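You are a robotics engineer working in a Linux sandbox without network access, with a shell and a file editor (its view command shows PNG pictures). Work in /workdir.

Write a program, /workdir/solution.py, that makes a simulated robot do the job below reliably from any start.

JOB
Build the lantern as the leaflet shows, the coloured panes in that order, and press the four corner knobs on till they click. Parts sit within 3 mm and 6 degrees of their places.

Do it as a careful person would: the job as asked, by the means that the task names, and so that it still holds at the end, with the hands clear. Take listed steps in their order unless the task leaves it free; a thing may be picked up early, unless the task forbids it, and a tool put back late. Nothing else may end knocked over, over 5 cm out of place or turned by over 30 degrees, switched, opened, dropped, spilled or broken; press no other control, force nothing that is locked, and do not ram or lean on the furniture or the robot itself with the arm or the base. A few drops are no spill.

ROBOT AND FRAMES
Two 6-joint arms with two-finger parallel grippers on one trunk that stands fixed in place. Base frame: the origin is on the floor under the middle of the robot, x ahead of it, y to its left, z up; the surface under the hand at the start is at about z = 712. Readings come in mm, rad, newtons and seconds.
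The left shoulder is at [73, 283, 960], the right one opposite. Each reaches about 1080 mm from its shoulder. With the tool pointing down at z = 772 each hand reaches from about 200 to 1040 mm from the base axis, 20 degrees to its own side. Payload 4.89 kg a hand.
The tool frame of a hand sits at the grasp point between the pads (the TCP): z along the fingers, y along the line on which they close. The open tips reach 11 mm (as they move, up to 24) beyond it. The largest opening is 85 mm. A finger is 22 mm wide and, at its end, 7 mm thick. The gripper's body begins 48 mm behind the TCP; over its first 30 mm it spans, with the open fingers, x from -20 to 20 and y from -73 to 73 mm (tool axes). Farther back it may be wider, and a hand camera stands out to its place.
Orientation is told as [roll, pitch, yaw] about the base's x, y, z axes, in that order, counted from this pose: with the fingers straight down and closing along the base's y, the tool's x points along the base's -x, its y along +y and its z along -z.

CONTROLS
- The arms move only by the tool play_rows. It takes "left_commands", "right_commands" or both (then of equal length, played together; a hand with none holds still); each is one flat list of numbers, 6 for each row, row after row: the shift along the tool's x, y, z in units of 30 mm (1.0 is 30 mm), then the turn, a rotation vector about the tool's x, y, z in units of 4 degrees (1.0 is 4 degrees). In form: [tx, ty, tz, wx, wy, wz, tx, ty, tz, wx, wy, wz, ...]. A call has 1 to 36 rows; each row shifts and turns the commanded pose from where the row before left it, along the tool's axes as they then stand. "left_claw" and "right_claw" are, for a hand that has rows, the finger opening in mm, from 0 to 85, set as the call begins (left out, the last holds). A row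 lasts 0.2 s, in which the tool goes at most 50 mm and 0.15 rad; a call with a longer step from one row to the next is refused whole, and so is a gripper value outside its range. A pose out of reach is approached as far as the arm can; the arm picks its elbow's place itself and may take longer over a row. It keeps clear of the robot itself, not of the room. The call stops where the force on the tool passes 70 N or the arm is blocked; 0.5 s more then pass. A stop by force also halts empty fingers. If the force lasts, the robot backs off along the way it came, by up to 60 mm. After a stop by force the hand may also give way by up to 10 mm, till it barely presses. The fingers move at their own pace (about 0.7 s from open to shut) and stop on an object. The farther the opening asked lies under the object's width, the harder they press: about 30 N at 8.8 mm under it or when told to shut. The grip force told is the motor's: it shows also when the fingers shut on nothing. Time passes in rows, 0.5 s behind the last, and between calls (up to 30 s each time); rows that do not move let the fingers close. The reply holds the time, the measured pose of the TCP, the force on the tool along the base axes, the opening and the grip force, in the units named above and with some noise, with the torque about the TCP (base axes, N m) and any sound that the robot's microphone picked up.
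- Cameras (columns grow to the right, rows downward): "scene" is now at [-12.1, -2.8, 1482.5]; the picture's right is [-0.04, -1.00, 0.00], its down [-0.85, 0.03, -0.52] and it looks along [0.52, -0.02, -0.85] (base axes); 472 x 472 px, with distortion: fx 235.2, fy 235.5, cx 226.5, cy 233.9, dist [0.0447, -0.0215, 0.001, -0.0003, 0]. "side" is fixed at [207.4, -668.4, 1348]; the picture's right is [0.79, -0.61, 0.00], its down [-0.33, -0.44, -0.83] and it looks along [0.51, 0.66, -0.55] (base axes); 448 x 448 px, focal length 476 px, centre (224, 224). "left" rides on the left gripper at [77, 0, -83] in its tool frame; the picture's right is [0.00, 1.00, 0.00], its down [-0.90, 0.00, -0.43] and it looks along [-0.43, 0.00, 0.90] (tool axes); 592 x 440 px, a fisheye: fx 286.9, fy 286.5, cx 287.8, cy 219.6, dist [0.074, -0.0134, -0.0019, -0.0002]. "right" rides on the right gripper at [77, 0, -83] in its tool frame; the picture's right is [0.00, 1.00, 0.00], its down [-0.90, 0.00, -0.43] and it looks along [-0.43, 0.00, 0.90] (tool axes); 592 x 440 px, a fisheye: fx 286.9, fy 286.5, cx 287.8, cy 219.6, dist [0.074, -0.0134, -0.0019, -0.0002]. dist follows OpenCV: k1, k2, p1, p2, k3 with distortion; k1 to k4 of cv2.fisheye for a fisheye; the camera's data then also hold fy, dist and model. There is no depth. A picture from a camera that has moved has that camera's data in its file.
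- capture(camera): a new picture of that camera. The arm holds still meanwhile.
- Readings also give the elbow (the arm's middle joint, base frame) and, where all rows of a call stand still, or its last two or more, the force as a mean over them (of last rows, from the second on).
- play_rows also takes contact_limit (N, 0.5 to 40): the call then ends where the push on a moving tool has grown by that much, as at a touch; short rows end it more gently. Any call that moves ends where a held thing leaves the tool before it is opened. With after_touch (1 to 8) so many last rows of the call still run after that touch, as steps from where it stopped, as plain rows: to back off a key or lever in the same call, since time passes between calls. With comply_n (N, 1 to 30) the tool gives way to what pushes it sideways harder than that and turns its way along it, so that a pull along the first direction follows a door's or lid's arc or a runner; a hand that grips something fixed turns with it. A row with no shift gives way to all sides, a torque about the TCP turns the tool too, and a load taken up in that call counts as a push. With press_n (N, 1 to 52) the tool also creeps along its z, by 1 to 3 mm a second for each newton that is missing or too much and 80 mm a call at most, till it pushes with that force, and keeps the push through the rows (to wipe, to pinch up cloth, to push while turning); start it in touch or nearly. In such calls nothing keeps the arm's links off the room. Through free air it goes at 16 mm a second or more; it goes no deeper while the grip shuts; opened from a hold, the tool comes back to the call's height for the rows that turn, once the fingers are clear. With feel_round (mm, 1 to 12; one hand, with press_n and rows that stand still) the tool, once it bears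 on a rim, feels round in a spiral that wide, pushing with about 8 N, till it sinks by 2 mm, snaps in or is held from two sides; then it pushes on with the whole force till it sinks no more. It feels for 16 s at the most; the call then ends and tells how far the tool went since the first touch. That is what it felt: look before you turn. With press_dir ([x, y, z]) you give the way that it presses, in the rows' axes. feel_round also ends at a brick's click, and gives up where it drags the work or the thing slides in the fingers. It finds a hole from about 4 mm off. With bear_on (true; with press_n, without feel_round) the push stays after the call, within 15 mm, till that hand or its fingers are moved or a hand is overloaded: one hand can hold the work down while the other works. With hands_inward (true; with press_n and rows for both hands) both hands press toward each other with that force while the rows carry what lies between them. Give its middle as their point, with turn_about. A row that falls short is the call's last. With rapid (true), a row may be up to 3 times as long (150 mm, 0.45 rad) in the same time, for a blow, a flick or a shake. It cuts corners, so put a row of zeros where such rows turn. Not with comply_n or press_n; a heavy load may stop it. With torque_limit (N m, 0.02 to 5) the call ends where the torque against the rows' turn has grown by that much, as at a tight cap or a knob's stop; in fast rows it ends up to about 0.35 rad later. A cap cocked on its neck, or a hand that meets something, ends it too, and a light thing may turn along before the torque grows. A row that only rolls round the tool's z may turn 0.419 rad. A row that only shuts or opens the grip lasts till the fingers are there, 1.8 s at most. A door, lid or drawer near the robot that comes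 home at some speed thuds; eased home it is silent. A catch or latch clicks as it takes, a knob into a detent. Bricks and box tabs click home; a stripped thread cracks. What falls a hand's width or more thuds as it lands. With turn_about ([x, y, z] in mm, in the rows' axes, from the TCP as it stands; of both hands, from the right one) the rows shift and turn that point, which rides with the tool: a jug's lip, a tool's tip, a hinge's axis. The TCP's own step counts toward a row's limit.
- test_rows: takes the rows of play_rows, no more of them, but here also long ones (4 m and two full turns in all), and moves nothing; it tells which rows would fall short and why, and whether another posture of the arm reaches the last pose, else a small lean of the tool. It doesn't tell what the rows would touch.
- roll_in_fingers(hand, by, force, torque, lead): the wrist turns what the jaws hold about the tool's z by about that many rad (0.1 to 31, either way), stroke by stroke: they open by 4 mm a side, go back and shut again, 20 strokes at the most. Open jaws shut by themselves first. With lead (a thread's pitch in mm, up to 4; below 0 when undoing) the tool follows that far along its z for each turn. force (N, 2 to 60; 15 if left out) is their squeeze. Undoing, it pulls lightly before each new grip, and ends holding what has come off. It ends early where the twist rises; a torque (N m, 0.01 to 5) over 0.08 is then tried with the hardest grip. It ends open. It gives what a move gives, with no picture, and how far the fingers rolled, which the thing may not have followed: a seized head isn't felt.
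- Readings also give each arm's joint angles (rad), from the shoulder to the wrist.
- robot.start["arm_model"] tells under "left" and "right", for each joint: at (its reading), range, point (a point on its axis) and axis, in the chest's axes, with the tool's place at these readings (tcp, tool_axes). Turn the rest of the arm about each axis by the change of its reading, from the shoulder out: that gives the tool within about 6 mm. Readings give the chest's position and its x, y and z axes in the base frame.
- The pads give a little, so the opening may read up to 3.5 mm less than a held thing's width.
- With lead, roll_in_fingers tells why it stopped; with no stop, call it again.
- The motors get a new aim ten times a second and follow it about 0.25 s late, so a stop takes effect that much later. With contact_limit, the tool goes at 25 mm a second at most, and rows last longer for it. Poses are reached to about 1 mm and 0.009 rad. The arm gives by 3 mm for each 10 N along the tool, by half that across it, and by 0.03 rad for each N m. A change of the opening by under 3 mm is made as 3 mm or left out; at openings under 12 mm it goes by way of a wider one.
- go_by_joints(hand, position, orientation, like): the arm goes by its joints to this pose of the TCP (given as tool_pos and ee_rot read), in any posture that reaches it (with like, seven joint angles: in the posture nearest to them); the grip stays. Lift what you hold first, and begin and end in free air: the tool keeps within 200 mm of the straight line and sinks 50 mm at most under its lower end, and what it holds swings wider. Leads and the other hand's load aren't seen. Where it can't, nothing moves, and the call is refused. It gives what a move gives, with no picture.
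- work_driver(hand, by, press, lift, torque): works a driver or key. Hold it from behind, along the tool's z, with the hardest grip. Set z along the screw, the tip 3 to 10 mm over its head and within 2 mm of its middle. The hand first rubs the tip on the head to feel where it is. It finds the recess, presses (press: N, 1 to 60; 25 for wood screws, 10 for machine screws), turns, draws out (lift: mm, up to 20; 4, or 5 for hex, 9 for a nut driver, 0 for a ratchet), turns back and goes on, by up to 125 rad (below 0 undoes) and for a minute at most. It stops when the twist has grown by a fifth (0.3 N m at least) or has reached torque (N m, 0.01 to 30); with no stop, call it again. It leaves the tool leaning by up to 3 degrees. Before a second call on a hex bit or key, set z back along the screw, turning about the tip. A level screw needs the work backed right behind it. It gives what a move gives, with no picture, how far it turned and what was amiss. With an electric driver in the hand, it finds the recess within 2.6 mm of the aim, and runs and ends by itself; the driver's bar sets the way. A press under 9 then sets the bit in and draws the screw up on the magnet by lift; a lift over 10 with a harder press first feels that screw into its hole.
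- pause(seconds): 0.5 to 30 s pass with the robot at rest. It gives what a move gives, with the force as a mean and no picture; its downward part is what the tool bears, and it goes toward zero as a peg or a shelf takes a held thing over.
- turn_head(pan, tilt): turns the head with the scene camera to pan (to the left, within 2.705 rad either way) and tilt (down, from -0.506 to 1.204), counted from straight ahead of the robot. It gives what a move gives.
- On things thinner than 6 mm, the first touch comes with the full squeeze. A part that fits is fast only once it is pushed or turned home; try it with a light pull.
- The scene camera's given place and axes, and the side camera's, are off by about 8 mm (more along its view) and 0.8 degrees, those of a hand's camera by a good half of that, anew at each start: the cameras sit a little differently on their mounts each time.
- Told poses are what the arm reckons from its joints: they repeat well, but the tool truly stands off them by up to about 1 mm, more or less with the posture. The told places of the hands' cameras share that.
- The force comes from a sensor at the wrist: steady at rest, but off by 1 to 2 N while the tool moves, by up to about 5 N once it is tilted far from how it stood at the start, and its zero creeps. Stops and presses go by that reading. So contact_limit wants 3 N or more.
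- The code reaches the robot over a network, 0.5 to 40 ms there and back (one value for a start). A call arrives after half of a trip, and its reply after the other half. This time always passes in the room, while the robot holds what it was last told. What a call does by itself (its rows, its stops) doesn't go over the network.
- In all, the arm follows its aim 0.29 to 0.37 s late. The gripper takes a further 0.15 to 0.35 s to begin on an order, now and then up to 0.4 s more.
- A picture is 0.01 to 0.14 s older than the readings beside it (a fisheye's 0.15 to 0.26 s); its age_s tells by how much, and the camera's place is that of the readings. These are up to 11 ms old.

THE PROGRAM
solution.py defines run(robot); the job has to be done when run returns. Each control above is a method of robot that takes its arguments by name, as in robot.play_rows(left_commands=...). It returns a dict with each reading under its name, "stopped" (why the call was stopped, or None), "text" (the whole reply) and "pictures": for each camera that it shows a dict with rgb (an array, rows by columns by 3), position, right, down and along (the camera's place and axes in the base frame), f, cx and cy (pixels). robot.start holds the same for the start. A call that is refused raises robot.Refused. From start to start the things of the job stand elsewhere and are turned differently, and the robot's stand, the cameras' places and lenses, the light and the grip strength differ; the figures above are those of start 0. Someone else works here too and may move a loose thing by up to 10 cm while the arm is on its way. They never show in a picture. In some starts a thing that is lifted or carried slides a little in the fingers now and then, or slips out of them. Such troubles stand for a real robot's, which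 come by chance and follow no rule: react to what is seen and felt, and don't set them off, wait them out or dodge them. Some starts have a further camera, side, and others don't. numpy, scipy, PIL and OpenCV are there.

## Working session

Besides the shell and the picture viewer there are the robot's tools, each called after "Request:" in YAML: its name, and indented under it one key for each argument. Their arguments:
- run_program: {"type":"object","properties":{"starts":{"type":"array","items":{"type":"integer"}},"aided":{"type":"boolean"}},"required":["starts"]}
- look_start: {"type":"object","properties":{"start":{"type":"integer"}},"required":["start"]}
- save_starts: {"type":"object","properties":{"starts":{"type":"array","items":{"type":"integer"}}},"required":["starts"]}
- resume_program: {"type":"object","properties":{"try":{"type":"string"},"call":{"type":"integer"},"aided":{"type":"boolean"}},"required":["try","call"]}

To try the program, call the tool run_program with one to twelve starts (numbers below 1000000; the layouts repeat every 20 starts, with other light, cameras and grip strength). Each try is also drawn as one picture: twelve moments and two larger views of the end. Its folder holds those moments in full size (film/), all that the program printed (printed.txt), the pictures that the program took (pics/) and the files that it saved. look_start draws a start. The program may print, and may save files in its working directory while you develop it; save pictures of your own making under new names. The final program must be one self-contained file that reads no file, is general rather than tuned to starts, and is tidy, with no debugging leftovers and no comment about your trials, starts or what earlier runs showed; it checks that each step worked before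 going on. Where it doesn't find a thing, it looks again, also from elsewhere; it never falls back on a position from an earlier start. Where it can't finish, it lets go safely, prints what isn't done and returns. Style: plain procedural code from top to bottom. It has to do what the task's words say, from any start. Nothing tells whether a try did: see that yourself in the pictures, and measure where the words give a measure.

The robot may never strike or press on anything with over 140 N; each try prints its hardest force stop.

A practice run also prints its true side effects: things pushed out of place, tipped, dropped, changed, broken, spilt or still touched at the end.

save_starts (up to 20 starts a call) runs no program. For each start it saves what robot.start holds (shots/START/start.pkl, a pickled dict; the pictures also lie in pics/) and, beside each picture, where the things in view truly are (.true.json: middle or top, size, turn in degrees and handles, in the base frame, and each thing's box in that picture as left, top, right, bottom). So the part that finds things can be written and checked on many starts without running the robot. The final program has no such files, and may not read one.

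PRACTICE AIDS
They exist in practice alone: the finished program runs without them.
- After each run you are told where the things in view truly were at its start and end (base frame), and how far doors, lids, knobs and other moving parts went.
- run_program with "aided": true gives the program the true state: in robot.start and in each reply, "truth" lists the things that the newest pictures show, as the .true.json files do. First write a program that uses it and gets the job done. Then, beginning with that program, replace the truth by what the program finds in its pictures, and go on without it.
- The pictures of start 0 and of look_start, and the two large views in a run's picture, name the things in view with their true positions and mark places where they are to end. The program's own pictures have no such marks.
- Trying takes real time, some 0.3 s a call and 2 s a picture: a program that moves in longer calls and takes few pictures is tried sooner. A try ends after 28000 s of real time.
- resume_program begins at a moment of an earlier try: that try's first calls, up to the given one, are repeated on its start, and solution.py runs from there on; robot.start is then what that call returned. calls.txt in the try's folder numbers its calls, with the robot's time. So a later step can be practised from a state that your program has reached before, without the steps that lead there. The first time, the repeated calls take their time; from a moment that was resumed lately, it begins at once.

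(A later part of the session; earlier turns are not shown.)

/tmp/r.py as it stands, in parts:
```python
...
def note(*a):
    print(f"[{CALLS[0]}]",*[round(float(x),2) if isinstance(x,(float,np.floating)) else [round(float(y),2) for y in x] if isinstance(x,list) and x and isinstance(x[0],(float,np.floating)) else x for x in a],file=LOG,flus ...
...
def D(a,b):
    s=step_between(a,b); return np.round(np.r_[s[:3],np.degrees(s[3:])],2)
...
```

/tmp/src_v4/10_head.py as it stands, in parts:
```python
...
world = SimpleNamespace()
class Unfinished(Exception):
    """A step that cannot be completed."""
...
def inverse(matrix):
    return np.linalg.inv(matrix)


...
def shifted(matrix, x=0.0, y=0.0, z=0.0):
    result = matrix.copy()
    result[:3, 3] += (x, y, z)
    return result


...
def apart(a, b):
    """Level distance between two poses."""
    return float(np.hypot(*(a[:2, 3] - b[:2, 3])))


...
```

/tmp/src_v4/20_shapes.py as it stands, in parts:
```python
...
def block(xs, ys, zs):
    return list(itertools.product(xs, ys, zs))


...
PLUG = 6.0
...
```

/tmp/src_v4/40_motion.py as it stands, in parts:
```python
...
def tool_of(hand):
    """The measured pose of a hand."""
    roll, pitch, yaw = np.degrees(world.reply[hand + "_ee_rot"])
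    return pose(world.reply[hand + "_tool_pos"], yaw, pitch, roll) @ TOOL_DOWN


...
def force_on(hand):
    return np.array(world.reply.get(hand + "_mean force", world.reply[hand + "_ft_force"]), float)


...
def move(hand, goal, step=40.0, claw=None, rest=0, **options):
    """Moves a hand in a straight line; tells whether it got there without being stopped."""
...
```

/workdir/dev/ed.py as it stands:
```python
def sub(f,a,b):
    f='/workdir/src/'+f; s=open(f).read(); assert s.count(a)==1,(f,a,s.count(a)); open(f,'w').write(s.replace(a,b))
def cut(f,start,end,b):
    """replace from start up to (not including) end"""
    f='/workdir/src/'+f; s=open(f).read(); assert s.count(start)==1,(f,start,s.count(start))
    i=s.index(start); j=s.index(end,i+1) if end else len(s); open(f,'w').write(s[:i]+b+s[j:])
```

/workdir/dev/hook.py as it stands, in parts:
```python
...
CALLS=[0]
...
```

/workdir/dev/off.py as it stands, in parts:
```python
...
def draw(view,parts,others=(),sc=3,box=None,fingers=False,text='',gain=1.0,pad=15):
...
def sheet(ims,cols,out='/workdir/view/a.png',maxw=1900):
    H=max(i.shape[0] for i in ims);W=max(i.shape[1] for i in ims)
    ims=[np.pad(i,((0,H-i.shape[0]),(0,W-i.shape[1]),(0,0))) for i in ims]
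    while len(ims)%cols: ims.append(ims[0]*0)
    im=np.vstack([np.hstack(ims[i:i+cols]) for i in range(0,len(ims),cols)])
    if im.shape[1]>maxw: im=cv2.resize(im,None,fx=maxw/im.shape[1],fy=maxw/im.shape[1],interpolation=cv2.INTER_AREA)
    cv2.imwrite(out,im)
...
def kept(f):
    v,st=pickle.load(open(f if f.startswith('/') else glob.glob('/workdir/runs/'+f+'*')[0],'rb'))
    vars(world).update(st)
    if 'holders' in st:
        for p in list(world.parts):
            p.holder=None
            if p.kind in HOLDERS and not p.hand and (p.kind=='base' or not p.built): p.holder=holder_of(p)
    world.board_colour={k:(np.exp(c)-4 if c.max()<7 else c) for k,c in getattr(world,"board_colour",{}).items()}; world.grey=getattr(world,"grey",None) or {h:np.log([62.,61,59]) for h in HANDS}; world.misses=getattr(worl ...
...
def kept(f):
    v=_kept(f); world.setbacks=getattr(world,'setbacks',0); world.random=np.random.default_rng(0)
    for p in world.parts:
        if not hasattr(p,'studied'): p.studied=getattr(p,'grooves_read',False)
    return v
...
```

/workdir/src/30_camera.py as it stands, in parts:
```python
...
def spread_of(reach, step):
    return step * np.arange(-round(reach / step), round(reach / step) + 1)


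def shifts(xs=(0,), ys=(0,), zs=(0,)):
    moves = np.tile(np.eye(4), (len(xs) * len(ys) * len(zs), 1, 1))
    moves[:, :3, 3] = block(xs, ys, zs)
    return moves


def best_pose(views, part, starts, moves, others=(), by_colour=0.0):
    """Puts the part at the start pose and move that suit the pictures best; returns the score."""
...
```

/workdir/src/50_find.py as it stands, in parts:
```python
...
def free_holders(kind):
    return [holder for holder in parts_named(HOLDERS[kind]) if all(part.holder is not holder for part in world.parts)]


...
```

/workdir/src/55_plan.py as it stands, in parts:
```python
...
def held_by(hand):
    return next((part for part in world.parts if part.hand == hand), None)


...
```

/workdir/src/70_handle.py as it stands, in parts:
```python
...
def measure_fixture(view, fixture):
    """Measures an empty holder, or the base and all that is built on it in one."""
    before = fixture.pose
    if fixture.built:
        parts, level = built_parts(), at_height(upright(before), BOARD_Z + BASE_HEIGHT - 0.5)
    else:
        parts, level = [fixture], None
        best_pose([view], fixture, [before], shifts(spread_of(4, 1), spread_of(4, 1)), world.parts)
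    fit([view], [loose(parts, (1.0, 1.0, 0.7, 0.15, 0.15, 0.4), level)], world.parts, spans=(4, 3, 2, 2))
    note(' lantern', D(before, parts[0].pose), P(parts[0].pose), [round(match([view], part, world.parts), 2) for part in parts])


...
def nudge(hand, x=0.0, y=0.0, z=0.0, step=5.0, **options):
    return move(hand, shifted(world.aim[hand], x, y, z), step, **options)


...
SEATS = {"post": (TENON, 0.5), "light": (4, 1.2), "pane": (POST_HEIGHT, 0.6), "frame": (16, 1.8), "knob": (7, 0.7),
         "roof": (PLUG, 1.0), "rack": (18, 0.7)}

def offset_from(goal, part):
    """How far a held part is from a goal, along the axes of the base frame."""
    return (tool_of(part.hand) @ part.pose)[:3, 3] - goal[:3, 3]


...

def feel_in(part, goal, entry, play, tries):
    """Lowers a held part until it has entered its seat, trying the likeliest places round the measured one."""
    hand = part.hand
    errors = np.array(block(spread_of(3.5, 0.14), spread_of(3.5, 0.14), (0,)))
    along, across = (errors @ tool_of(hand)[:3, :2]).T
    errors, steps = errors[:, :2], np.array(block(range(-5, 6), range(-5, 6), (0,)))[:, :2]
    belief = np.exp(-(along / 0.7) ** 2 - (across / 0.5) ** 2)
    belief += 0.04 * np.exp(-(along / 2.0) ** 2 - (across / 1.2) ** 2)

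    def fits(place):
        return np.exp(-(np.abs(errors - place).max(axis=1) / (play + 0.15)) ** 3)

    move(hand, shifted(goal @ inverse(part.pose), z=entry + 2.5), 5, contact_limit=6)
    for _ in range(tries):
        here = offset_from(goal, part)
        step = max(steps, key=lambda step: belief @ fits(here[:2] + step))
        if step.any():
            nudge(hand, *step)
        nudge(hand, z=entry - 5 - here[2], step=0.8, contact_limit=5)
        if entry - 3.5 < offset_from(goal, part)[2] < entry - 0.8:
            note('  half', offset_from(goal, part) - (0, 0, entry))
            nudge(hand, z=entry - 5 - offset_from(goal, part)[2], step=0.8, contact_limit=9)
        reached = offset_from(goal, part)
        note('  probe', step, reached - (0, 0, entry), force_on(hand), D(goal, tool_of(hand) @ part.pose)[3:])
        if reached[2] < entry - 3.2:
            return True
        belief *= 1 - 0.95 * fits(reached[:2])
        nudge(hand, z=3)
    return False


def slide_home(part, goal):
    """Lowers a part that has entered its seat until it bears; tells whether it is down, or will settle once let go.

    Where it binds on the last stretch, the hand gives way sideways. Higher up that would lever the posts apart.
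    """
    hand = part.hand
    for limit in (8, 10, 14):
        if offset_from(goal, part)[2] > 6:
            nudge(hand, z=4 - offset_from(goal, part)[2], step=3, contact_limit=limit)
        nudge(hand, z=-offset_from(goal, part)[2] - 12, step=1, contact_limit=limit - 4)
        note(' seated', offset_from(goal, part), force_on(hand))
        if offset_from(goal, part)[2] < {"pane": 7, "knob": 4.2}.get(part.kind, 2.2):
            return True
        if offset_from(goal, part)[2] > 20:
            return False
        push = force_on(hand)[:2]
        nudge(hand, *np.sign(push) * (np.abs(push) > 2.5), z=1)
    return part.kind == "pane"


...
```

```bash
cd /workdir && cut -c1-190 runs/071_start210/log.txt | awk '/probe/{n++; if(n%5!=1) next} {print}' | head -120
```

```text
[266]   stray green pane [ 751.4 -121.2] [22. 14.] 0.24 [ 796.7 -129.2  757.5 -105.3   81.3  -16. ] 92.28
[266]   stray green pane [751. -62.] [44. 21.] 0.74 [733.5 -63.4 718.6  45.5   0.3  89.3] 45.47
[266] found green pane 0.74 [733.5 -63.4 718.6  45.5   0.3  89.3]
[266] MARK survey t 488.9 cpu 21
[266] NOWAY green pane [733.5 -63.4 718.6  45.5   0.3  89.3]
[266] shove green pane right [ -0.19 123.64   0.  ] [ 776.5 -124.3  791.4    0.     0.     0.1]
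[272]   shoved [ -0.34 130.14   3.02  -0.    -0.11  -0.03] [-1.1 -0.6  0.6]
[284]   stray green pane [685.8   1.4] [21.  7.] 0.76 [765.6  17.3 719.7  90.3   0.8 -89.4] 90.3
[284] found green pane 0.76 [765.6  17.3 719.7  90.3   0.8 -89.4]
[292]   stray green pane [678.  -38.6] [19. 17.] 0.12 [671.8  42.3 866.2  90.1  55.3   3.2] 90.05
[292]   stray green pane [716.6  19.8] [43. 42.] 0.78 [674.4  17.4 718.8  89.8   0.   90.1] 89.84
[292] found green pane 0.78 [674.4  17.4 718.8  89.8   0.   90.1]
[292] TRUE green pane [719.0, 17.0, 719.0] 90.0 90 EST [719.44  17.49 718.93]
[292]    tilt 89.84
[292] AGAIN green pane
[292] relay green pane [525.  154.6 726.5  90.    0.  180. ]
[292] take green pane right 24.5 [742.4  17.5 730.   -0.   -0.    0.1] -> [525.  222.7 737.6  -0.    0.2  90. ]
[296]  loose green pane [0.9, 0.82] [674.   17.  718.9  89.9   0.4  89.9] 89.88
[299]  loose green pane [0.88, 0.8] [674.   17.2 719.1  89.9   0.1  89.9] 89.91
[301]   straddle -1.11 [-0.6 -1.2  0.7]
[302]   straddle [-0.22 -0.1  -3.99  5.84 -0.08 -0.17] [-0.4 -0.6  0. ]
[303]   straddle [-0.22 -1.5  -1.99  3.26  0.04 -0.18] [ 0.   0.6 -0.5]
[304]   straddle [-0.73 -2.2  -0.59  1.03  0.05 -0.06] [ 0.   3.  -0.1]
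[305]   straddle [-0.33 -2.8   0.21 -0.46  0.05  0.05] [1.  8.7 0.3]
[306]   straddle [-0.63 -2.7   1.01 -0.58 -0.07  0.05] [1.  8.1 2.3]
[307]  gripped 84.6 32.1 [-0.33 10.    2.37] 0.63 -0.99
[312]  held green pane 0.8 [0.8, 0.72] [ 0.18  0.2  -0.44  0.99 -0.69  0.87]
[314]   down [ 0.41  0.26 -6.99] [-1.8 -1.2  1.6] 89.85
[324]   stray green pane [524.5 202.9] [44. 42.] 0.81 [ 526.4  154.8  718.7   89.6   -0.2 -179.7] 89.62
[324] found green pane 0.81 [ 526.4  154.8  718.7   89.6   -0.2 -179.7]
[324] TRUE green pane [526.0, 200.0, 719.0] -180.0 90 EST [526.14 199.78 718.95]
[324]    tilt 89.62
[324] AGAIN green pane
[324] take green pane right 33.2 [526.3 172.5 734.4  -0.3  45.  -89.9] -> [ 644.9 -405.1  790.2    0.   -45.4   -0.1]
[328]  loose green pane [0.92, 0.84] [ 526.7  154.3  719.4   89.5    0.1 -179.6] 89.46
[331]  loose green pane [0.92, 0.84] [ 526.7  154.6  719.4   89.7    0.  -179.7] 89.72
[333]   straddle -1.61 [-1.3 -0.4  2.6]
[334]   straddle [ 2.18 -0.29 -2.45  4.6  -0.07  4.24] [ 0.  -0.5  1. ]
[335]   straddle [ 1.27 -1.99 -1.1   2.36 -0.03  2.02] [-0.1 -0.3  1.2]
[336]   straddle [ 0.07 -3.19  0.24  0.85  0.02  0.59] [-0.2 -0.7  1. ]
[337]   straddle [-0.28 -4.19  1.31  0.13 -0.27 -0.18] [-0.3 -1.   1. ]
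[338]   straddle [-0.77 -4.19  1.66  0.21 -0.22 -0.14] [-0.4 -0.6  3.4]
[339]  gripped 84.6 30.4 [-0.84 -1.16  4.76] 0.76 -1.68
[344]  held green pane 0.89 [0.89, 0.81] [ 0.29  0.17  0.58 -1.17  0.58  1.32]
[344]  lantern [-0.86  2.18 -0.81 -0.01  0.01  0.06] [ 658.3 -406.   717.2   -0.     0.    90. ] [0.77]
[346]  held green pane 0.8 [0.8, 0.72] [-0.47  0.58 -0.19  0.65  2.38  1.89]
[346]  lantern [-0.16 -0.69 -0.12 -0.    0.01  0.01] [ 659.  -406.2  717.1   -0.     0.    90. ] [0.68]
[350]   probe [ 0 -1] [-0.28 -0.32  2.07] [-1.  -2.1  2.3] [ 0.36  0.58 -0.06]
[368]  held green pane 0.89 [0.89, 0.81] [ 0.31  0.19  0.56 -1.09  0.61  1.33]
[368]  lantern [-0.06 -0.35 -0.22 -0.   -0.03 -0.13] [ 659.3 -406.2  716.8   -0.    -0.    89.8] [0.72]
[370]  held green pane 0.8 [0.8, 0.72] [-0.47  0.56 -0.23  0.62  2.51  1.8 ]
[370]  lantern [-0.03 -0.2  -0.   -0.    0.01  0.08] [ 659.5 -406.3  716.8   -0.     0.    89.9] [0.72]
[373]   probe [0 0] [-0.71 -0.43  2.94] [-0.7 -2.2  2.3] [ 0.26  0.22 -0.26]
[388]   probe [3 1] [1.97 1.06 2.68] [-0.3 -2.8  2.8] [ 0.02 -0.07 -0.2 ]
[403]   probe [2 1] [ 2.33 -0.54  2.71] [-0.6 -2.5  2.6] [0.15 0.19 0.1 ]
[418]   probe [-2  0] [-1.06 -1.6  -0.19] [-1.  -2.8  1.3] [ 0.14 -0.    0.46]
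[424]  held green pane 0.86 [0.86, 0.78] [ 0.55  0.09  0.41 -1.15  1.2   1.27]
[426]   down [ 0.42 -0.96 -7.01] [-0.1 -1.5  2.3] 179.96
[435]   stray green pane [508.1 187.9] [45.12 42.82] 0.8 [549.7 209.  718.1  89.5   0.1 -59.6] 89.52
[435] found green pane 0.8 [549.7 209.  718.1  89.5   0.1 -59.6]
[435] TRUE green pane [510.0, 187.0, 719.0] -60.0 90 EST [510.85 186.23 718.45]
[435]    tilt 89.52
[435] AGAIN green pane
[435] take green pane left 34.1 [ 485.8  171.5  734.2   -0.2   50.  -149.7] -> [ 715.  -270.3  792.2    0.   -39.5   -0.1]
[438]  loose green pane [0.9, 0.82] [549.4 209.8 720.3  90.7   0.1 -59.5] 90.73
[441]  loose green pane [0.87, 0.79] [549.3 209.8 720.1  90.5  -0.3 -59.5] 90.51
[443]   straddle -1.52 [-0.9  0.9  0.8]
[444]   straddle [ 2.15 -0.88 -2.17  3.57  0.44  4.6 ] [-0.5 -0.5 -0.4]
[445]   straddle [ 0.85 -2.71 -0.77  1.71  0.3   2.41] [-0.1 -0.6 -0.6]
[446]   straddle [-1.09 -3.63 -0.16  0.49  0.29  0.91] [-0.3 -0.5 -0.6]
[447]   straddle [-0.92 -5.24 -0.27 -0.07  0.28  0.16] [-0.4 -0.8 -1. ]
[448]   straddle [-2.06 -5.3   0.54 -0.08  0.4  -0.05] [-0.5  0.   2.2]
[449]  gripped 84.6 35.0 [-0.64 -1.31  2.78] 2.06 -0.52
[454]  held green pane 0.67 [0.89, 0.48] [ 1.43  0.23  1.4  -1.84 -0.22  1.82]
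[454]  lantern [-4. -4.  0.  0.  0. -0.] [ 734.4 -274.3  718.     0.     0.    89.9] [0.0]
[456]  held green pane 0.71 [0.82, 0.72] [ 1.5  -0.09  1.35 -2.17 -5.24  1.52]
[456]  lantern [-4. -4.  0.  0.  0.  0.] [ 738.4 -278.3  718.     0.     0.    89.9] [0.0]
[471]   probe [-1  1] [-0.58  0.26 -0.5 ] [-0.7  0.9  0.1] [-0.43 -0.1  -0.17]
[477]  held green pane 0.68 [0.89, 0.81] [ 1.42  0.17  1.41 -1.98 -0.05  1.6 ]
[477]  lantern [ 3.9  -2.36 -0.27 -0.01  0.01  0.04] [ 740.8 -274.4  717.7   -0.     0.    89.9] [0.01]
[479]  held green pane 0.64 [0.86, 0.77] [ 1.85 -0.65  1.1  -4.35 -0.35 -1.32]
[479]  lantern [-4. -4.  0. -0. -0. -0.] [ 744.8 -278.5  717.7   -0.     0.    89.9] [0.0]
[485]  seated [-0.31 -0.52  0.16] [-0.5  0.7  0.1]
[495]   stray green pane [ 740.8 -206.3] [17.  5.] 0.33 [ 809.8 -257.5  674.8   13.1   27.1  179.6] 29.87
[495]   stray green pane [ 756.4 -277.4] [43.57 26.26] 0.66 [ 741.  -278.7  718.2   43.     0.3   89.6] 42.95
[495] found green pane 0.66 [ 741.  -278.7  718.2   43.     0.3   89.6]
[495] TRUE green pane [771.0, -279.0, 752.0] 90.0 42 EST [ 771.64 -278.7   751.18]
[495]    tilt 42.95
[495] AGAIN green pane
[495] take green pane right 23.2 [ 756.3 -278.6  742.3   -0.3   -5.    -0.4] -> [ 654.3 -406.3  744.9   -0.   -48.    -0.1]
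[498]  loose green pane [0.87, 0.79] [ 740.4 -278.8  718.8   43.     0.1   90.2] 43.03
[501]  loose green pane [0.83, 0.75] [ 740.5 -278.8  718.7   42.8    0.1   90.2] 42.85
[503]   straddle 1.7 [-0.6 -0.6  0.5]
[504]   straddle [-0.13 -0.29 -7.04  5.74 -0.01 -0.32] [-0.7 -0.9  0.6]
[505]   straddle [-0.08 -2.29 -5.44  3.06 -0.   -0.15] [-0.4 -0.8  0.6]
[506]   straddle [ 0.6  -3.58 -3.49  0.96  0.12  0.02] [-1.2 -1.   0.6]
[507]   straddle [-0.01 -5.18 -2.53 -0.11 -0.17  0.19] [-0.9 -0.6  0.8]
[508]   straddle [ 0.05 -5.08 -0.72  0.   -0.17  0.19] [-1.2 -0.5  0.9]
[509]  gripped 84.2 31.9 [-1.21 -0.52  1.27] -0.03 0.72
[514]  held green pane 0.87 [0.87, 0.79] [ 0.89 -0.15  2.61 -0.58  0.51 -0.34]
[514]  lantern [ 0.34  0.44 -0.21 -0.02 -0.   -0.01] [ 659.1 -405.9  716.6   -0.    -0.    89.9] [0.73]
[516]  held green pane 0.84 [0.84, 0.76] [ 0.91 -0.14  2.75 -0.62  0.43 -0.36]
[516]  lantern [-0.55 -0.93 -0.08  0.01  0.04  0.12] [ 660.  -406.5  716.6   -0.     0.    90. ] [0.62]
[519]   half [ 0.37  0.62 -1.14]
[522]  seated [ 0.47 -0.14  1.06] [ 0.8 -3.   2. ]
[524] UNFINISHED test too long
```

```bash
cd /workdir && grep -E "probe|half" runs/071_start210/log.txt | cut -c1-110 | head -24; sed -n 347,352p runs/071_start210/calls.txt | cut -c1-330; cat > /tmp/v4.py <<'P'
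exec(open('/workdir/dev/off.py').read())
ims=[]
for k in ('071_start210/k344','071_start210/k370','071_start210/k424','071_start210/k456'):
    v=kept(k); p=held_by(v.hand); r=min(free_holders('pane'),key=lambda r:apart(r.pose,v.tool))
    ims.append(draw(v,[p,r],world.parts,sc=1.5,box=(0,0,592,440),text=k[-4:])) 
sheet(ims,2)
P
ls runs/071_start210 | grep _a; sed -i "s/'071_start210\/k424'/'071_start210\/k516'/" /tmp/v4.py; python3 /tmp/v4.py; grep -n "rack" src/20_shapes.py
```

```text
[350]   probe [ 0 -1] [-0.28 -0.32  2.07] [-1.  -2.1  2.3] [ 0.36  0.58 -0.06]
[353]   probe [1 1] [0.55 0.39 2.36] [-0.6 -2.8  2.1] [ 0.28  0.2  -0.19]
[356]   probe [-2  0] [-1.12  1.28  2.13] [-1.  -2.   2.3] [ 0.18  0.44 -0.23]
[359]   probe [ 0 -1] [-1.67 -0.24  0.2 ] [-0.9 -2.6  1.7] [ 0.04 -0.06  0.31]
[362]   probe [3 0] [ 1.11 -0.71  2.19] [-0.6 -2.1  2.3] [ 0.4   0.19 -0.19]
[373]   probe [0 0] [-0.71 -0.43  2.94] [-0.7 -2.2  2.3] [ 0.26  0.22 -0.26]
[376]   probe [1 0] [-0.18 -0.05  2.29] [-1.1 -2.5  2.6] [ 0.45  0.52 -0.21]
[379]   probe [0 1] [0.01 1.14 2.73] [-0.6 -2.7  2. ] [ 0.2   0.11 -0.28]
[382]   probe [ 1 -1] [ 0.8  -0.03  2.73] [-0.6 -2.3  2.7] [ 0.2   0.19 -0.31]
[385]   probe [-2  0] [-1.24  0.44  2.46] [-1.  -2.7  2.3] [ 0.33  0.45 -0.24]
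[388]   probe [3 1] [1.97 1.06 2.68] [-0.3 -2.8  2.8] [ 0.02 -0.07 -0.2 ]
[391]   probe [ 0 -1] [1.77 0.27 2.78] [-0.8 -2.4  2.8] [ 0.01 -0.15 -0.34]
[394]   probe [-4  0] [-2.26 -0.31  0.61] [ 0.3 -2.3  1.9] [ 0.12 -0.27  0.16]
[397]   probe [3 0] [0.78 0.39 2.64] [-1.3 -2.1  1.9] [ 0.28  0.49 -0.37]
[400]   probe [ 0 -1] [ 0.13 -0.94  2.61] [-0.6 -2.6  2.3] [0.15 0.19 0.1 ]
[403]   probe [2 1] [ 2.33 -0.54  2.71] [-0.6 -2.5  2.6] [0.15 0.19 0.1 ]
[406]   probe [-4  0] [-2.42 -0.7  -0.34] [-0.8 -2.3  1.8] [0.31 0.11 0.58]
[409]   probe [1 1] [-1.02  0.57  0.08] [-0.9 -1.8  1.7] [ 0.02 -0.07  0.49]
[412]   probe [-1  0] [-2.46  0.78  1.81] [-0.3 -2.3  2.2] [ 0.13 -0.08  0.08]
[415]   probe [ 3 -2] [ 1.19 -0.84  2.64] [-0.9 -2.4  2.5] [0.26 0.18 0.1 ]
[418]   probe [-2  0] [-1.06 -1.6  -0.19] [-1.  -2.8  1.3] [ 0.14 -0.    0.46]
[459]   probe [0 0] [ 0.92 -0.46 -0.3 ] [-0.7  0.2  0.6] [-0.43 -0.1  -0.23]
[462]   probe [-1  1] [ 0.2   0.76 -0.39] [-0.4  0.5  0.3] [-0.48 -0.1  -0.17]
[465]   probe [-1  0] [-0.9   0.76 -0.39] [-0.4  0.7  0.2] [-0.48 -0.1  -0.17]
347 711.3 s play_rows
348 712.2 s play_rows
349 713.1 s play_rows
350 714.6 s play_rows
351 715.4 s play_rows
352 716.3 s play_rows
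k344_green_pane_a.pkl
k346_green_pane_a.pkl
k368_green_pane_a.pkl
k370_green_pane_a.pkl
k454_green_pane_a.pkl
k456_green_pane_a.pkl
k477_green_pane_a.pkl
k479_green_pane_a.pkl
k514_green_pane_a.pkl
k516_green_pane_a.pkl
169:    "rack": holder_shape([block((20 * x, 36 * x), (2 * y, 9 * y), (0, 18)) for x, y, _ in square(1, 0)]),
173:HOLDERS = {"post": "stand", "pane": "rack", "frame": "rails", "base": "stops"}
```

View /workdir/view/a.png

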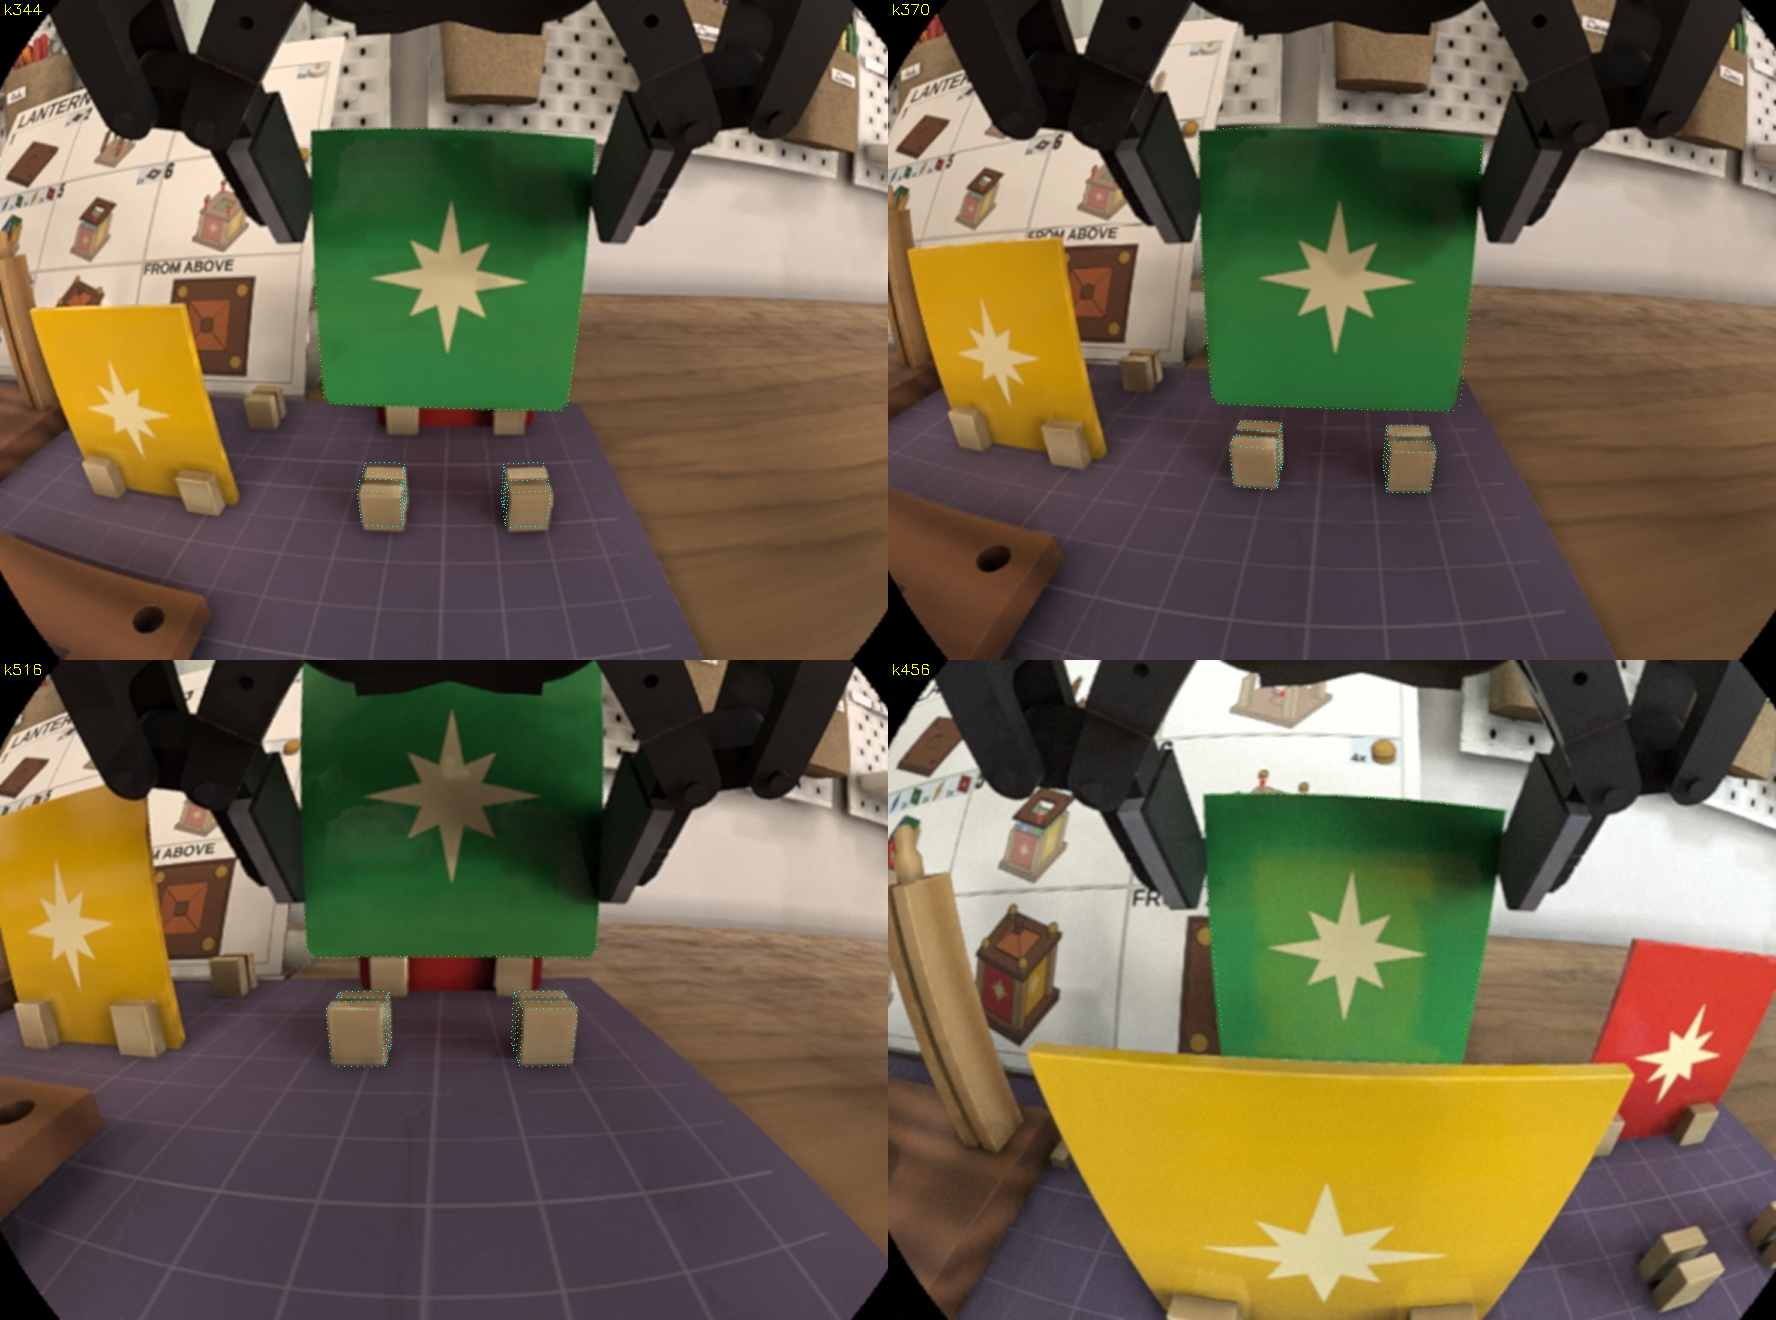

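```bash
cd /workdir && python3 - <<'P'
exec(open('dev/ed.py').read())
sub('70_handle.py','''        best_pose([view], fixture, [before], shifts(spread_of(4, 1), spread_of(4, 1)), world.parts)
''','''        if best_pose([view], fixture, [before], shifts(spread_of(4, 1), spread_of(4, 1)), world.parts) < 0.25:
            fixture.pose = before
            return
''')
sub('70_handle.py','''"roof": (PLUG, 1.0), "rack": (18, 0.7)}''','''"roof": (PLUG, 1.0), "rack": (18, (5, 0.7))}''')
cut('70_handle.py','def feel_in(','def slide_home(','''def feel_in(part, goal, entry, play, tries):
    """Lowers a held part until it has entered its seat, trying the likeliest places round the measured one.

    Where it sinks a little way below the rim, it is pushed more firmly.
    """
    hand, stops = part.hand, [entry]
    errors = np.array(block(spread_of(3.5, 0.14), spread_of(3.5, 0.14), (0,)))
    along, across = (errors @ tool_of(hand)[:3, :2]).T
    errors, steps = errors[:, :2], np.array(block(range(-5, 6), range(-5, 6), (0,)))[:, :2]
    belief = np.exp(-(along / 0.7) ** 2 - (across / 0.5) ** 2)
    belief += 0.04 * np.exp(-(along / 2.0) ** 2 - (across / 1.2) ** 2)

    def fits(place):
        return np.exp(-np.max(np.abs((errors - place) @ goal[:2, :2]) / np.add(play, 0.15), axis=1) ** 3)

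    move(hand, shifted(goal @ inverse(part.pose), z=entry + 2.5), 5, contact_limit=6)
    for _ in range(tries):
        here = offset_from(goal, part)
        step = max(steps, key=lambda step: belief @ fits(here[:2] + step) * (1 - 0.002 * np.abs(step).sum()))
        if step.any():
            nudge(hand, *step)
        nudge(hand, z=entry - 5 - here[2], step=0.8, contact_limit=5)
        if entry - 3.5 < offset_from(goal, part)[2] < max(entry, np.median(stops)) - 0.8:
            note('  half', offset_from(goal, part) - (0, 0, entry))
            nudge(hand, z=entry - 5 - offset_from(goal, part)[2], step=0.8, contact_limit=9)
        reached = offset_from(goal, part)
        note('  probe', step, reached - (0, 0, entry), force_on(hand), D(goal, tool_of(hand) @ part.pose)[3:])
        if reached[2] < entry - 3.2:
            return True
        belief *= 1 - 0.95 * fits(reached[:2])
        stops.append(reached[2])
        nudge(hand, z=3)
    return False


''')
P
grep -n "measure_fixture" src/*.py; grep -h "probe" runs/06[2-5]_start*/log.txt | awk '{gsub(/[\[\]]/," "); print}' | awk '{z=$7; b=int(z+10.5)-10; c[b]++} END{for(k in c) print k,c[k]}' | sort -n
```

```text
src/70_handle.py:60:def measure_fixture(view, fixture):
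src/70_handle.py:196:        measure_fixture(view, fixture)
src/70_handle.py:497:                measure_fixture(view, base)
src/70_handle.py:546:            measure_fixture(view, base)
src/80_steps.py:79:            measure_fixture(view, the("base"))
-7 1
-6 20
-5 104
-4 41
-3 2
-2 35
-1 11
0 9
1 10
2 4
4 4
```

```bash
cd /workdir && python3 - <<'P'
exec(open('dev/ed.py').read())
sub('70_handle.py',''' * (1 - 0.002 * np.abs(step).sum()))''',''')''')
sub('70_handle.py','''        stops.append(reached[2])
        nudge(hand, z=3)
''','''        stops.append(reached[2])
        nudge(hand, z=max(3, np.median(stops) + 1.5 - reached[2]))
''')
P
cat dev/inject.py; cat /tmp/seqC.py; cat dev/build.sh; cat dev/hook.py; cat src/80_steps.py
```

```text
# dev only: lets parts fall somewhere on their way, to practise picking them up again
TRUTH=[[]]; RNG=[None]; DROPS=[0]
def look(hand):
    o=world.robot.capture(camera=hand); TRUTH[0]=o.get('truth',TRUTH[0])
    return make_view(hand,o['pictures'][hand])
def tell(name,near):
    key=name.replace(' pane',' resin').replace('light','tea light').replace('post','lantern post').replace('frame','top frame')
    T=TRUTH[0]; T=T.get('things',T) if isinstance(T,dict) else T
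    c=[t for t in T if key in t['name']]
    if c:
        t=min(c,key=lambda t:np.linalg.norm(np.array(t['centre'])-near)); note('TRUE',name,t['centre'],t['yaw'],t['tilt'],'EST',near)
_look_again=look_again
def look_again(part):
    old=list(world.parts); _look_again(part)
    for p in parts_named(part.name):
        if all(p is not q for q in old): tell(p.name,centre_of(p)[:3,3]); note('   tilt',tilt_of(p.pose))
_bring=bring_over
def bring_over(part,grasp,fixture,seat,entry):
    global go
    if RNG[0] is None: RNG[0]=np.random.default_rng(int(abs(world.robot.start['left_tool_pos'][0]*1000))+SALT)
    rng=RNG[0]
    if not fixture.built or hasattr(grasp,'tried') or DROPS[0]>=MAXD or rng.random()>PD[part.kind]:
        grasp.tried=True; return _bring(part,grasp,fixture,seat,entry)
    DROPS[0]+=1; hand=grasp.hand; legs=[]; _go=go
    go=lambda h,g,step=40.,**k: legs.append(g) or True
    travel(hand,shifted(fixture.pose@seat@grasp.tool,z=entry+34)); go=_go
    pts=[world.aim[hand]]+legs; dur=np.array([0.9+np.linalg.norm(a[:3,3]-b[:3,3])/170 for a,b in zip(pts,pts[1:])])
    t=rng.uniform(0,min(dur.sum(),TMAX)) if rng.random()>LATE else dur.sum()-rng.uniform(0.4,1.5)
    for a,b,d in zip(pts,pts[1:],dur):
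        if t>=d: go(hand,b); t-=d
        else:
            ps=path(a,b,3); go(hand,ps[int(np.clip((t-.3)/(d-.5),0,1)*(len(ps)-1))]); break
    note('DROPPED',part.name,P(tool_of(hand)@part.pose),'B',P(fixture.pose)[:2])
    set_claw(hand,min(85,grasp.grip.width+5),4); set_claw(hand,grasp.grip.shut,4)
    return False
SALT=7; MAXD=5; TMAX=4.5; PD=dict(post=0.25,light=0.25,pane=0.4,frame=0.35,knob=0.15,roof=0.25)
LATE=0.15
#!/bin/bash
cd /workdir; cat src/[0-9]*.py "$@" > solution.py; python3 -m py_compile solution.py && wc -l solution.py

# ---- dev hooks
import pickle, os, time, traceback
np.set_printoptions(precision=2,suppress=True,linewidth=200)
LOG=open('log.txt','w')
CALLS=[0]
def note(*a):
    print(f"[{CALLS[0]}]",*[round(float(x),2) if isinstance(x,(float,np.floating)) else [round(float(y),2) for y in x] if isinstance(x,list) and x and isinstance(x[0],(float,np.floating)) else x for x in a],file=LOG,flush=True)
def P(T):
    r,p,y=Rotation.from_matrix(T[:3,:3]).as_euler('xyz',degrees=True); return np.round(np.r_[T[:3,3],r,p,y],1)
def D(a,b):
    s=step_between(a,b); return np.round(np.r_[s[:3],np.degrees(s[3:])],2)
def state():
    st={k:v for k,v in vars(world).items() if k not in('robot','reply')}
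    for p in world.parts:
        if p.grasp is not None: p.grasp.views=None; p.grasp.grip=SimpleNamespace(**p.grasp.grip._asdict()) if hasattr(p.grasp.grip,'_asdict') else p.grasp.grip
    return st
def keep(name,view):
    v=SimpleNamespace(**{**vars(view),'image':None,'flow':None,'hues':None,'tints':{}})
    pickle.dump((v,state()),open(f"k{CALLS[0]:03d}_{name.replace(' ','_')}.pkl",'wb'))
def mark(name):
    note('MARK',name,'t',world.reply['t'],'cpu',round(time.process_time()))
    pickle.dump(state(),open(f'state_{name}.pkl','wb'))
class Spy:
    def __init__(s,r): s.r=r; s.start=r.start; s.Refused=r.Refused
    def __getattr__(s,n):
        f=getattr(s.r,n)
        def g(**k):
            CALLS[0]+=1
            o=f(**k)
            extra={a:b for a,b in o.items() if a not in s.start and not any(w in a for w in('joints allow','mean force','mean torque','stopped','text','stops so far'))}
            if n!='capture' and (extra or (o['stopped'] and 'contact_limit' not in k)): note('  !!',str(o['stopped'])[:150],str(extra)[:200])
            return o
        return g
_run=run
def run(robot):
    robot=Spy(robot)
    if 'RESUME' in globals():
        world.robot,world.reply=robot,robot.start
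        vars(world).update(pickle.loads(RESUME)); CALLS[0]=RESUME_CALL
        resumed()
    else: _run(robot)
# ---------------------------------------------------------------- the leaflet's steps

PANE_SIDES = {"blue pane": 0, "green pane": -90, "yellow pane": 180, "red pane": 90}
FRAME_TOP = POST_HEIGHT + FRAME_HEIGHT


def vacant(seats, name):
    taken = [part.pose for part in built_parts() if part.name == name]
    return [seat for seat in seats if all(apart(the("base").pose @ seat, place) > 20 for place in taken)]


def read_grooves(posts):
    """A close look at some posts from three sides, to see which way their grooves face."""
    posts = [post for post in posts if not post.studied]
    if not posts:
        return
    middle = np.mean([post.pose[:3, 3] for post in posts], axis=0) + (0, 0, 50)
    hand = nearest_hand(middle)
    views = [view for yaw in (60, 0, -60) if (view := look_at(hand, middle, yaw, 880, 12, yaw, 24))]
    for i, view in enumerate(views): keep(f'groove{i}', view)
    for post in 2 * posts if views else ():
        post.studied = measure_loose(views, post, 5) and turn_to_grooves(views, post)


def next_post(posts):
    """Pairs posts and corners so that all can be reached with the grooves facing inwards; far corners go first."""
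    read_grooves(posts)
    for post in posts:
        read_grooves([post])
    seats = vacant([pose((x, y, 0), 90 * quarter) for quarter, (x, y) in enumerate(CORNERS)], "post")
    plans = [[plan(post, [the("base").pose @ seat]) for seat in seats] for post in posts]
    costs = np.array([[option.cost if option else 1e3 for option in row] for row in plans])
    pairs = zip(*linear_sum_assignment(costs))
    _, _, post, seat = min((costs[i, j] == 1e3, 0.1 * posts[i].pose[0, 3] - seats[j][0, 3], i, j) for i, j in pairs)
    return posts[post], [seats[seat]]


def next_knob(knobs):
    """The knob farthest from the robot, while there are still most corners to choose from."""
    corners = vacant([pose((x, y, FRAME_TOP)) for x, y in CORNERS], "knob")
    seats = [seat for corner in corners for seat in turns_of(corner, ALL_ROUND)]
    return max(knobs, key=lambda knob: knob.pose[0, 3]), seats


def only(seat, turns):
    return lambda parts: (parts[0], turns_of(seat, turns))


STEPS = {
    "post": next_post,
    "light": only(pose((0, 0, -4)), ALL_ROUND),
    **{name: only(pose(yaw=side) @ pose((0, CORNER, 0)), HALVES) for name, side in PANE_SIDES.items()},
    "frame": only(pose((0, 0, POST_HEIGHT)), QUARTERS),
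    "knob": next_knob,
    "roof": only(pose((0, 0, FRAME_TOP)), QUARTERS),
}


def left_over():
    return Counter(KIT) - Counter(part.name for part in built_parts())


def build():
    """Always does the first step that is not done. The posts are checked once more before the panes go in."""
    for _ in range(2 * sum(KIT.values())):
        if name := next((name for name in STEPS if name in left_over()), None):
            install(name, STEPS[name])
            mark(name.split()[0])
            if name in ("post", "light") and "post" not in left_over():
                check_posts()


def look_over():
    """A last look at the lantern from both sides. A part that fails to show where it should counts as not built in."""
    middle, parts = carry(the("base").pose, (0, 0, 80)), built_parts()
    scores = [[] for _ in parts]
    for hand, yaw in zip(HANDS, (-50, 50)):
        if view := look_at(hand, middle, yaw, 930, 15, yaw, 24):
            measure_fixture(view, the("base"))
            for part, seen in zip(parts, scores):
                if len(outline(view, part, world.parts)[0]) > 60:
                    seen.append(match([view], part, world.parts))
    note('final', [(part.name[:4], np.round(seen, 2).tolist()) for part, seen in zip(parts, scores)])
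    for part, seen in zip(parts, scores):
        part.built = max(seen, default=1.0) > 0.2


def clear_hands():
    """Sets down what is still held and takes both hands out to the sides."""
    world.bumps = 0
    for part in filter(None, map(held_by, HANDS)):
        put_aside(part, part.grasp)
    for hand in HANDS if parts_named("base") else ():
        park(hand)


def run(robot):
    begin(robot)
    try:
        survey()
        mark('survey')
        build()
        look_over()
    except (Unfinished, robot.Refused) as reason:
        print("Stopped:", reason)
        note('UNFINISHED', reason)
    try:
        clear_hands()
    except (Unfinished, robot.Refused) as reason:
        print("The hands are not clear:", reason)
    if left_over():
        print("Not built in:", ", ".join(f"{count} x {name}" for name, count in left_over().items()))
    else:
        print("The lantern is built.")
```

```bash
cd /workdir && cat > /tmp/seqD.py <<'P'
SALT=11; MAXD=3; TMAX=4.5; PD=dict(post=0.0,light=0.0,pane=0.65,frame=0,knob=0,roof=0)
LATE=0.1; STOP='red'
_mark=mark
def mark(name):
    _mark(name)
    if name==STOP: raise Unfinished('test done')
clear_hands=lambda:None
_inspect=inspect
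def inspect(*a,**k):
    if CALLS[0]>900: raise Unfinished('test too long')
    _inspect(*a,**k)
P
dev/build.sh dev/hook.py dev/inject.py /tmp/seqD.py
```

```text
2318 solution.py
```

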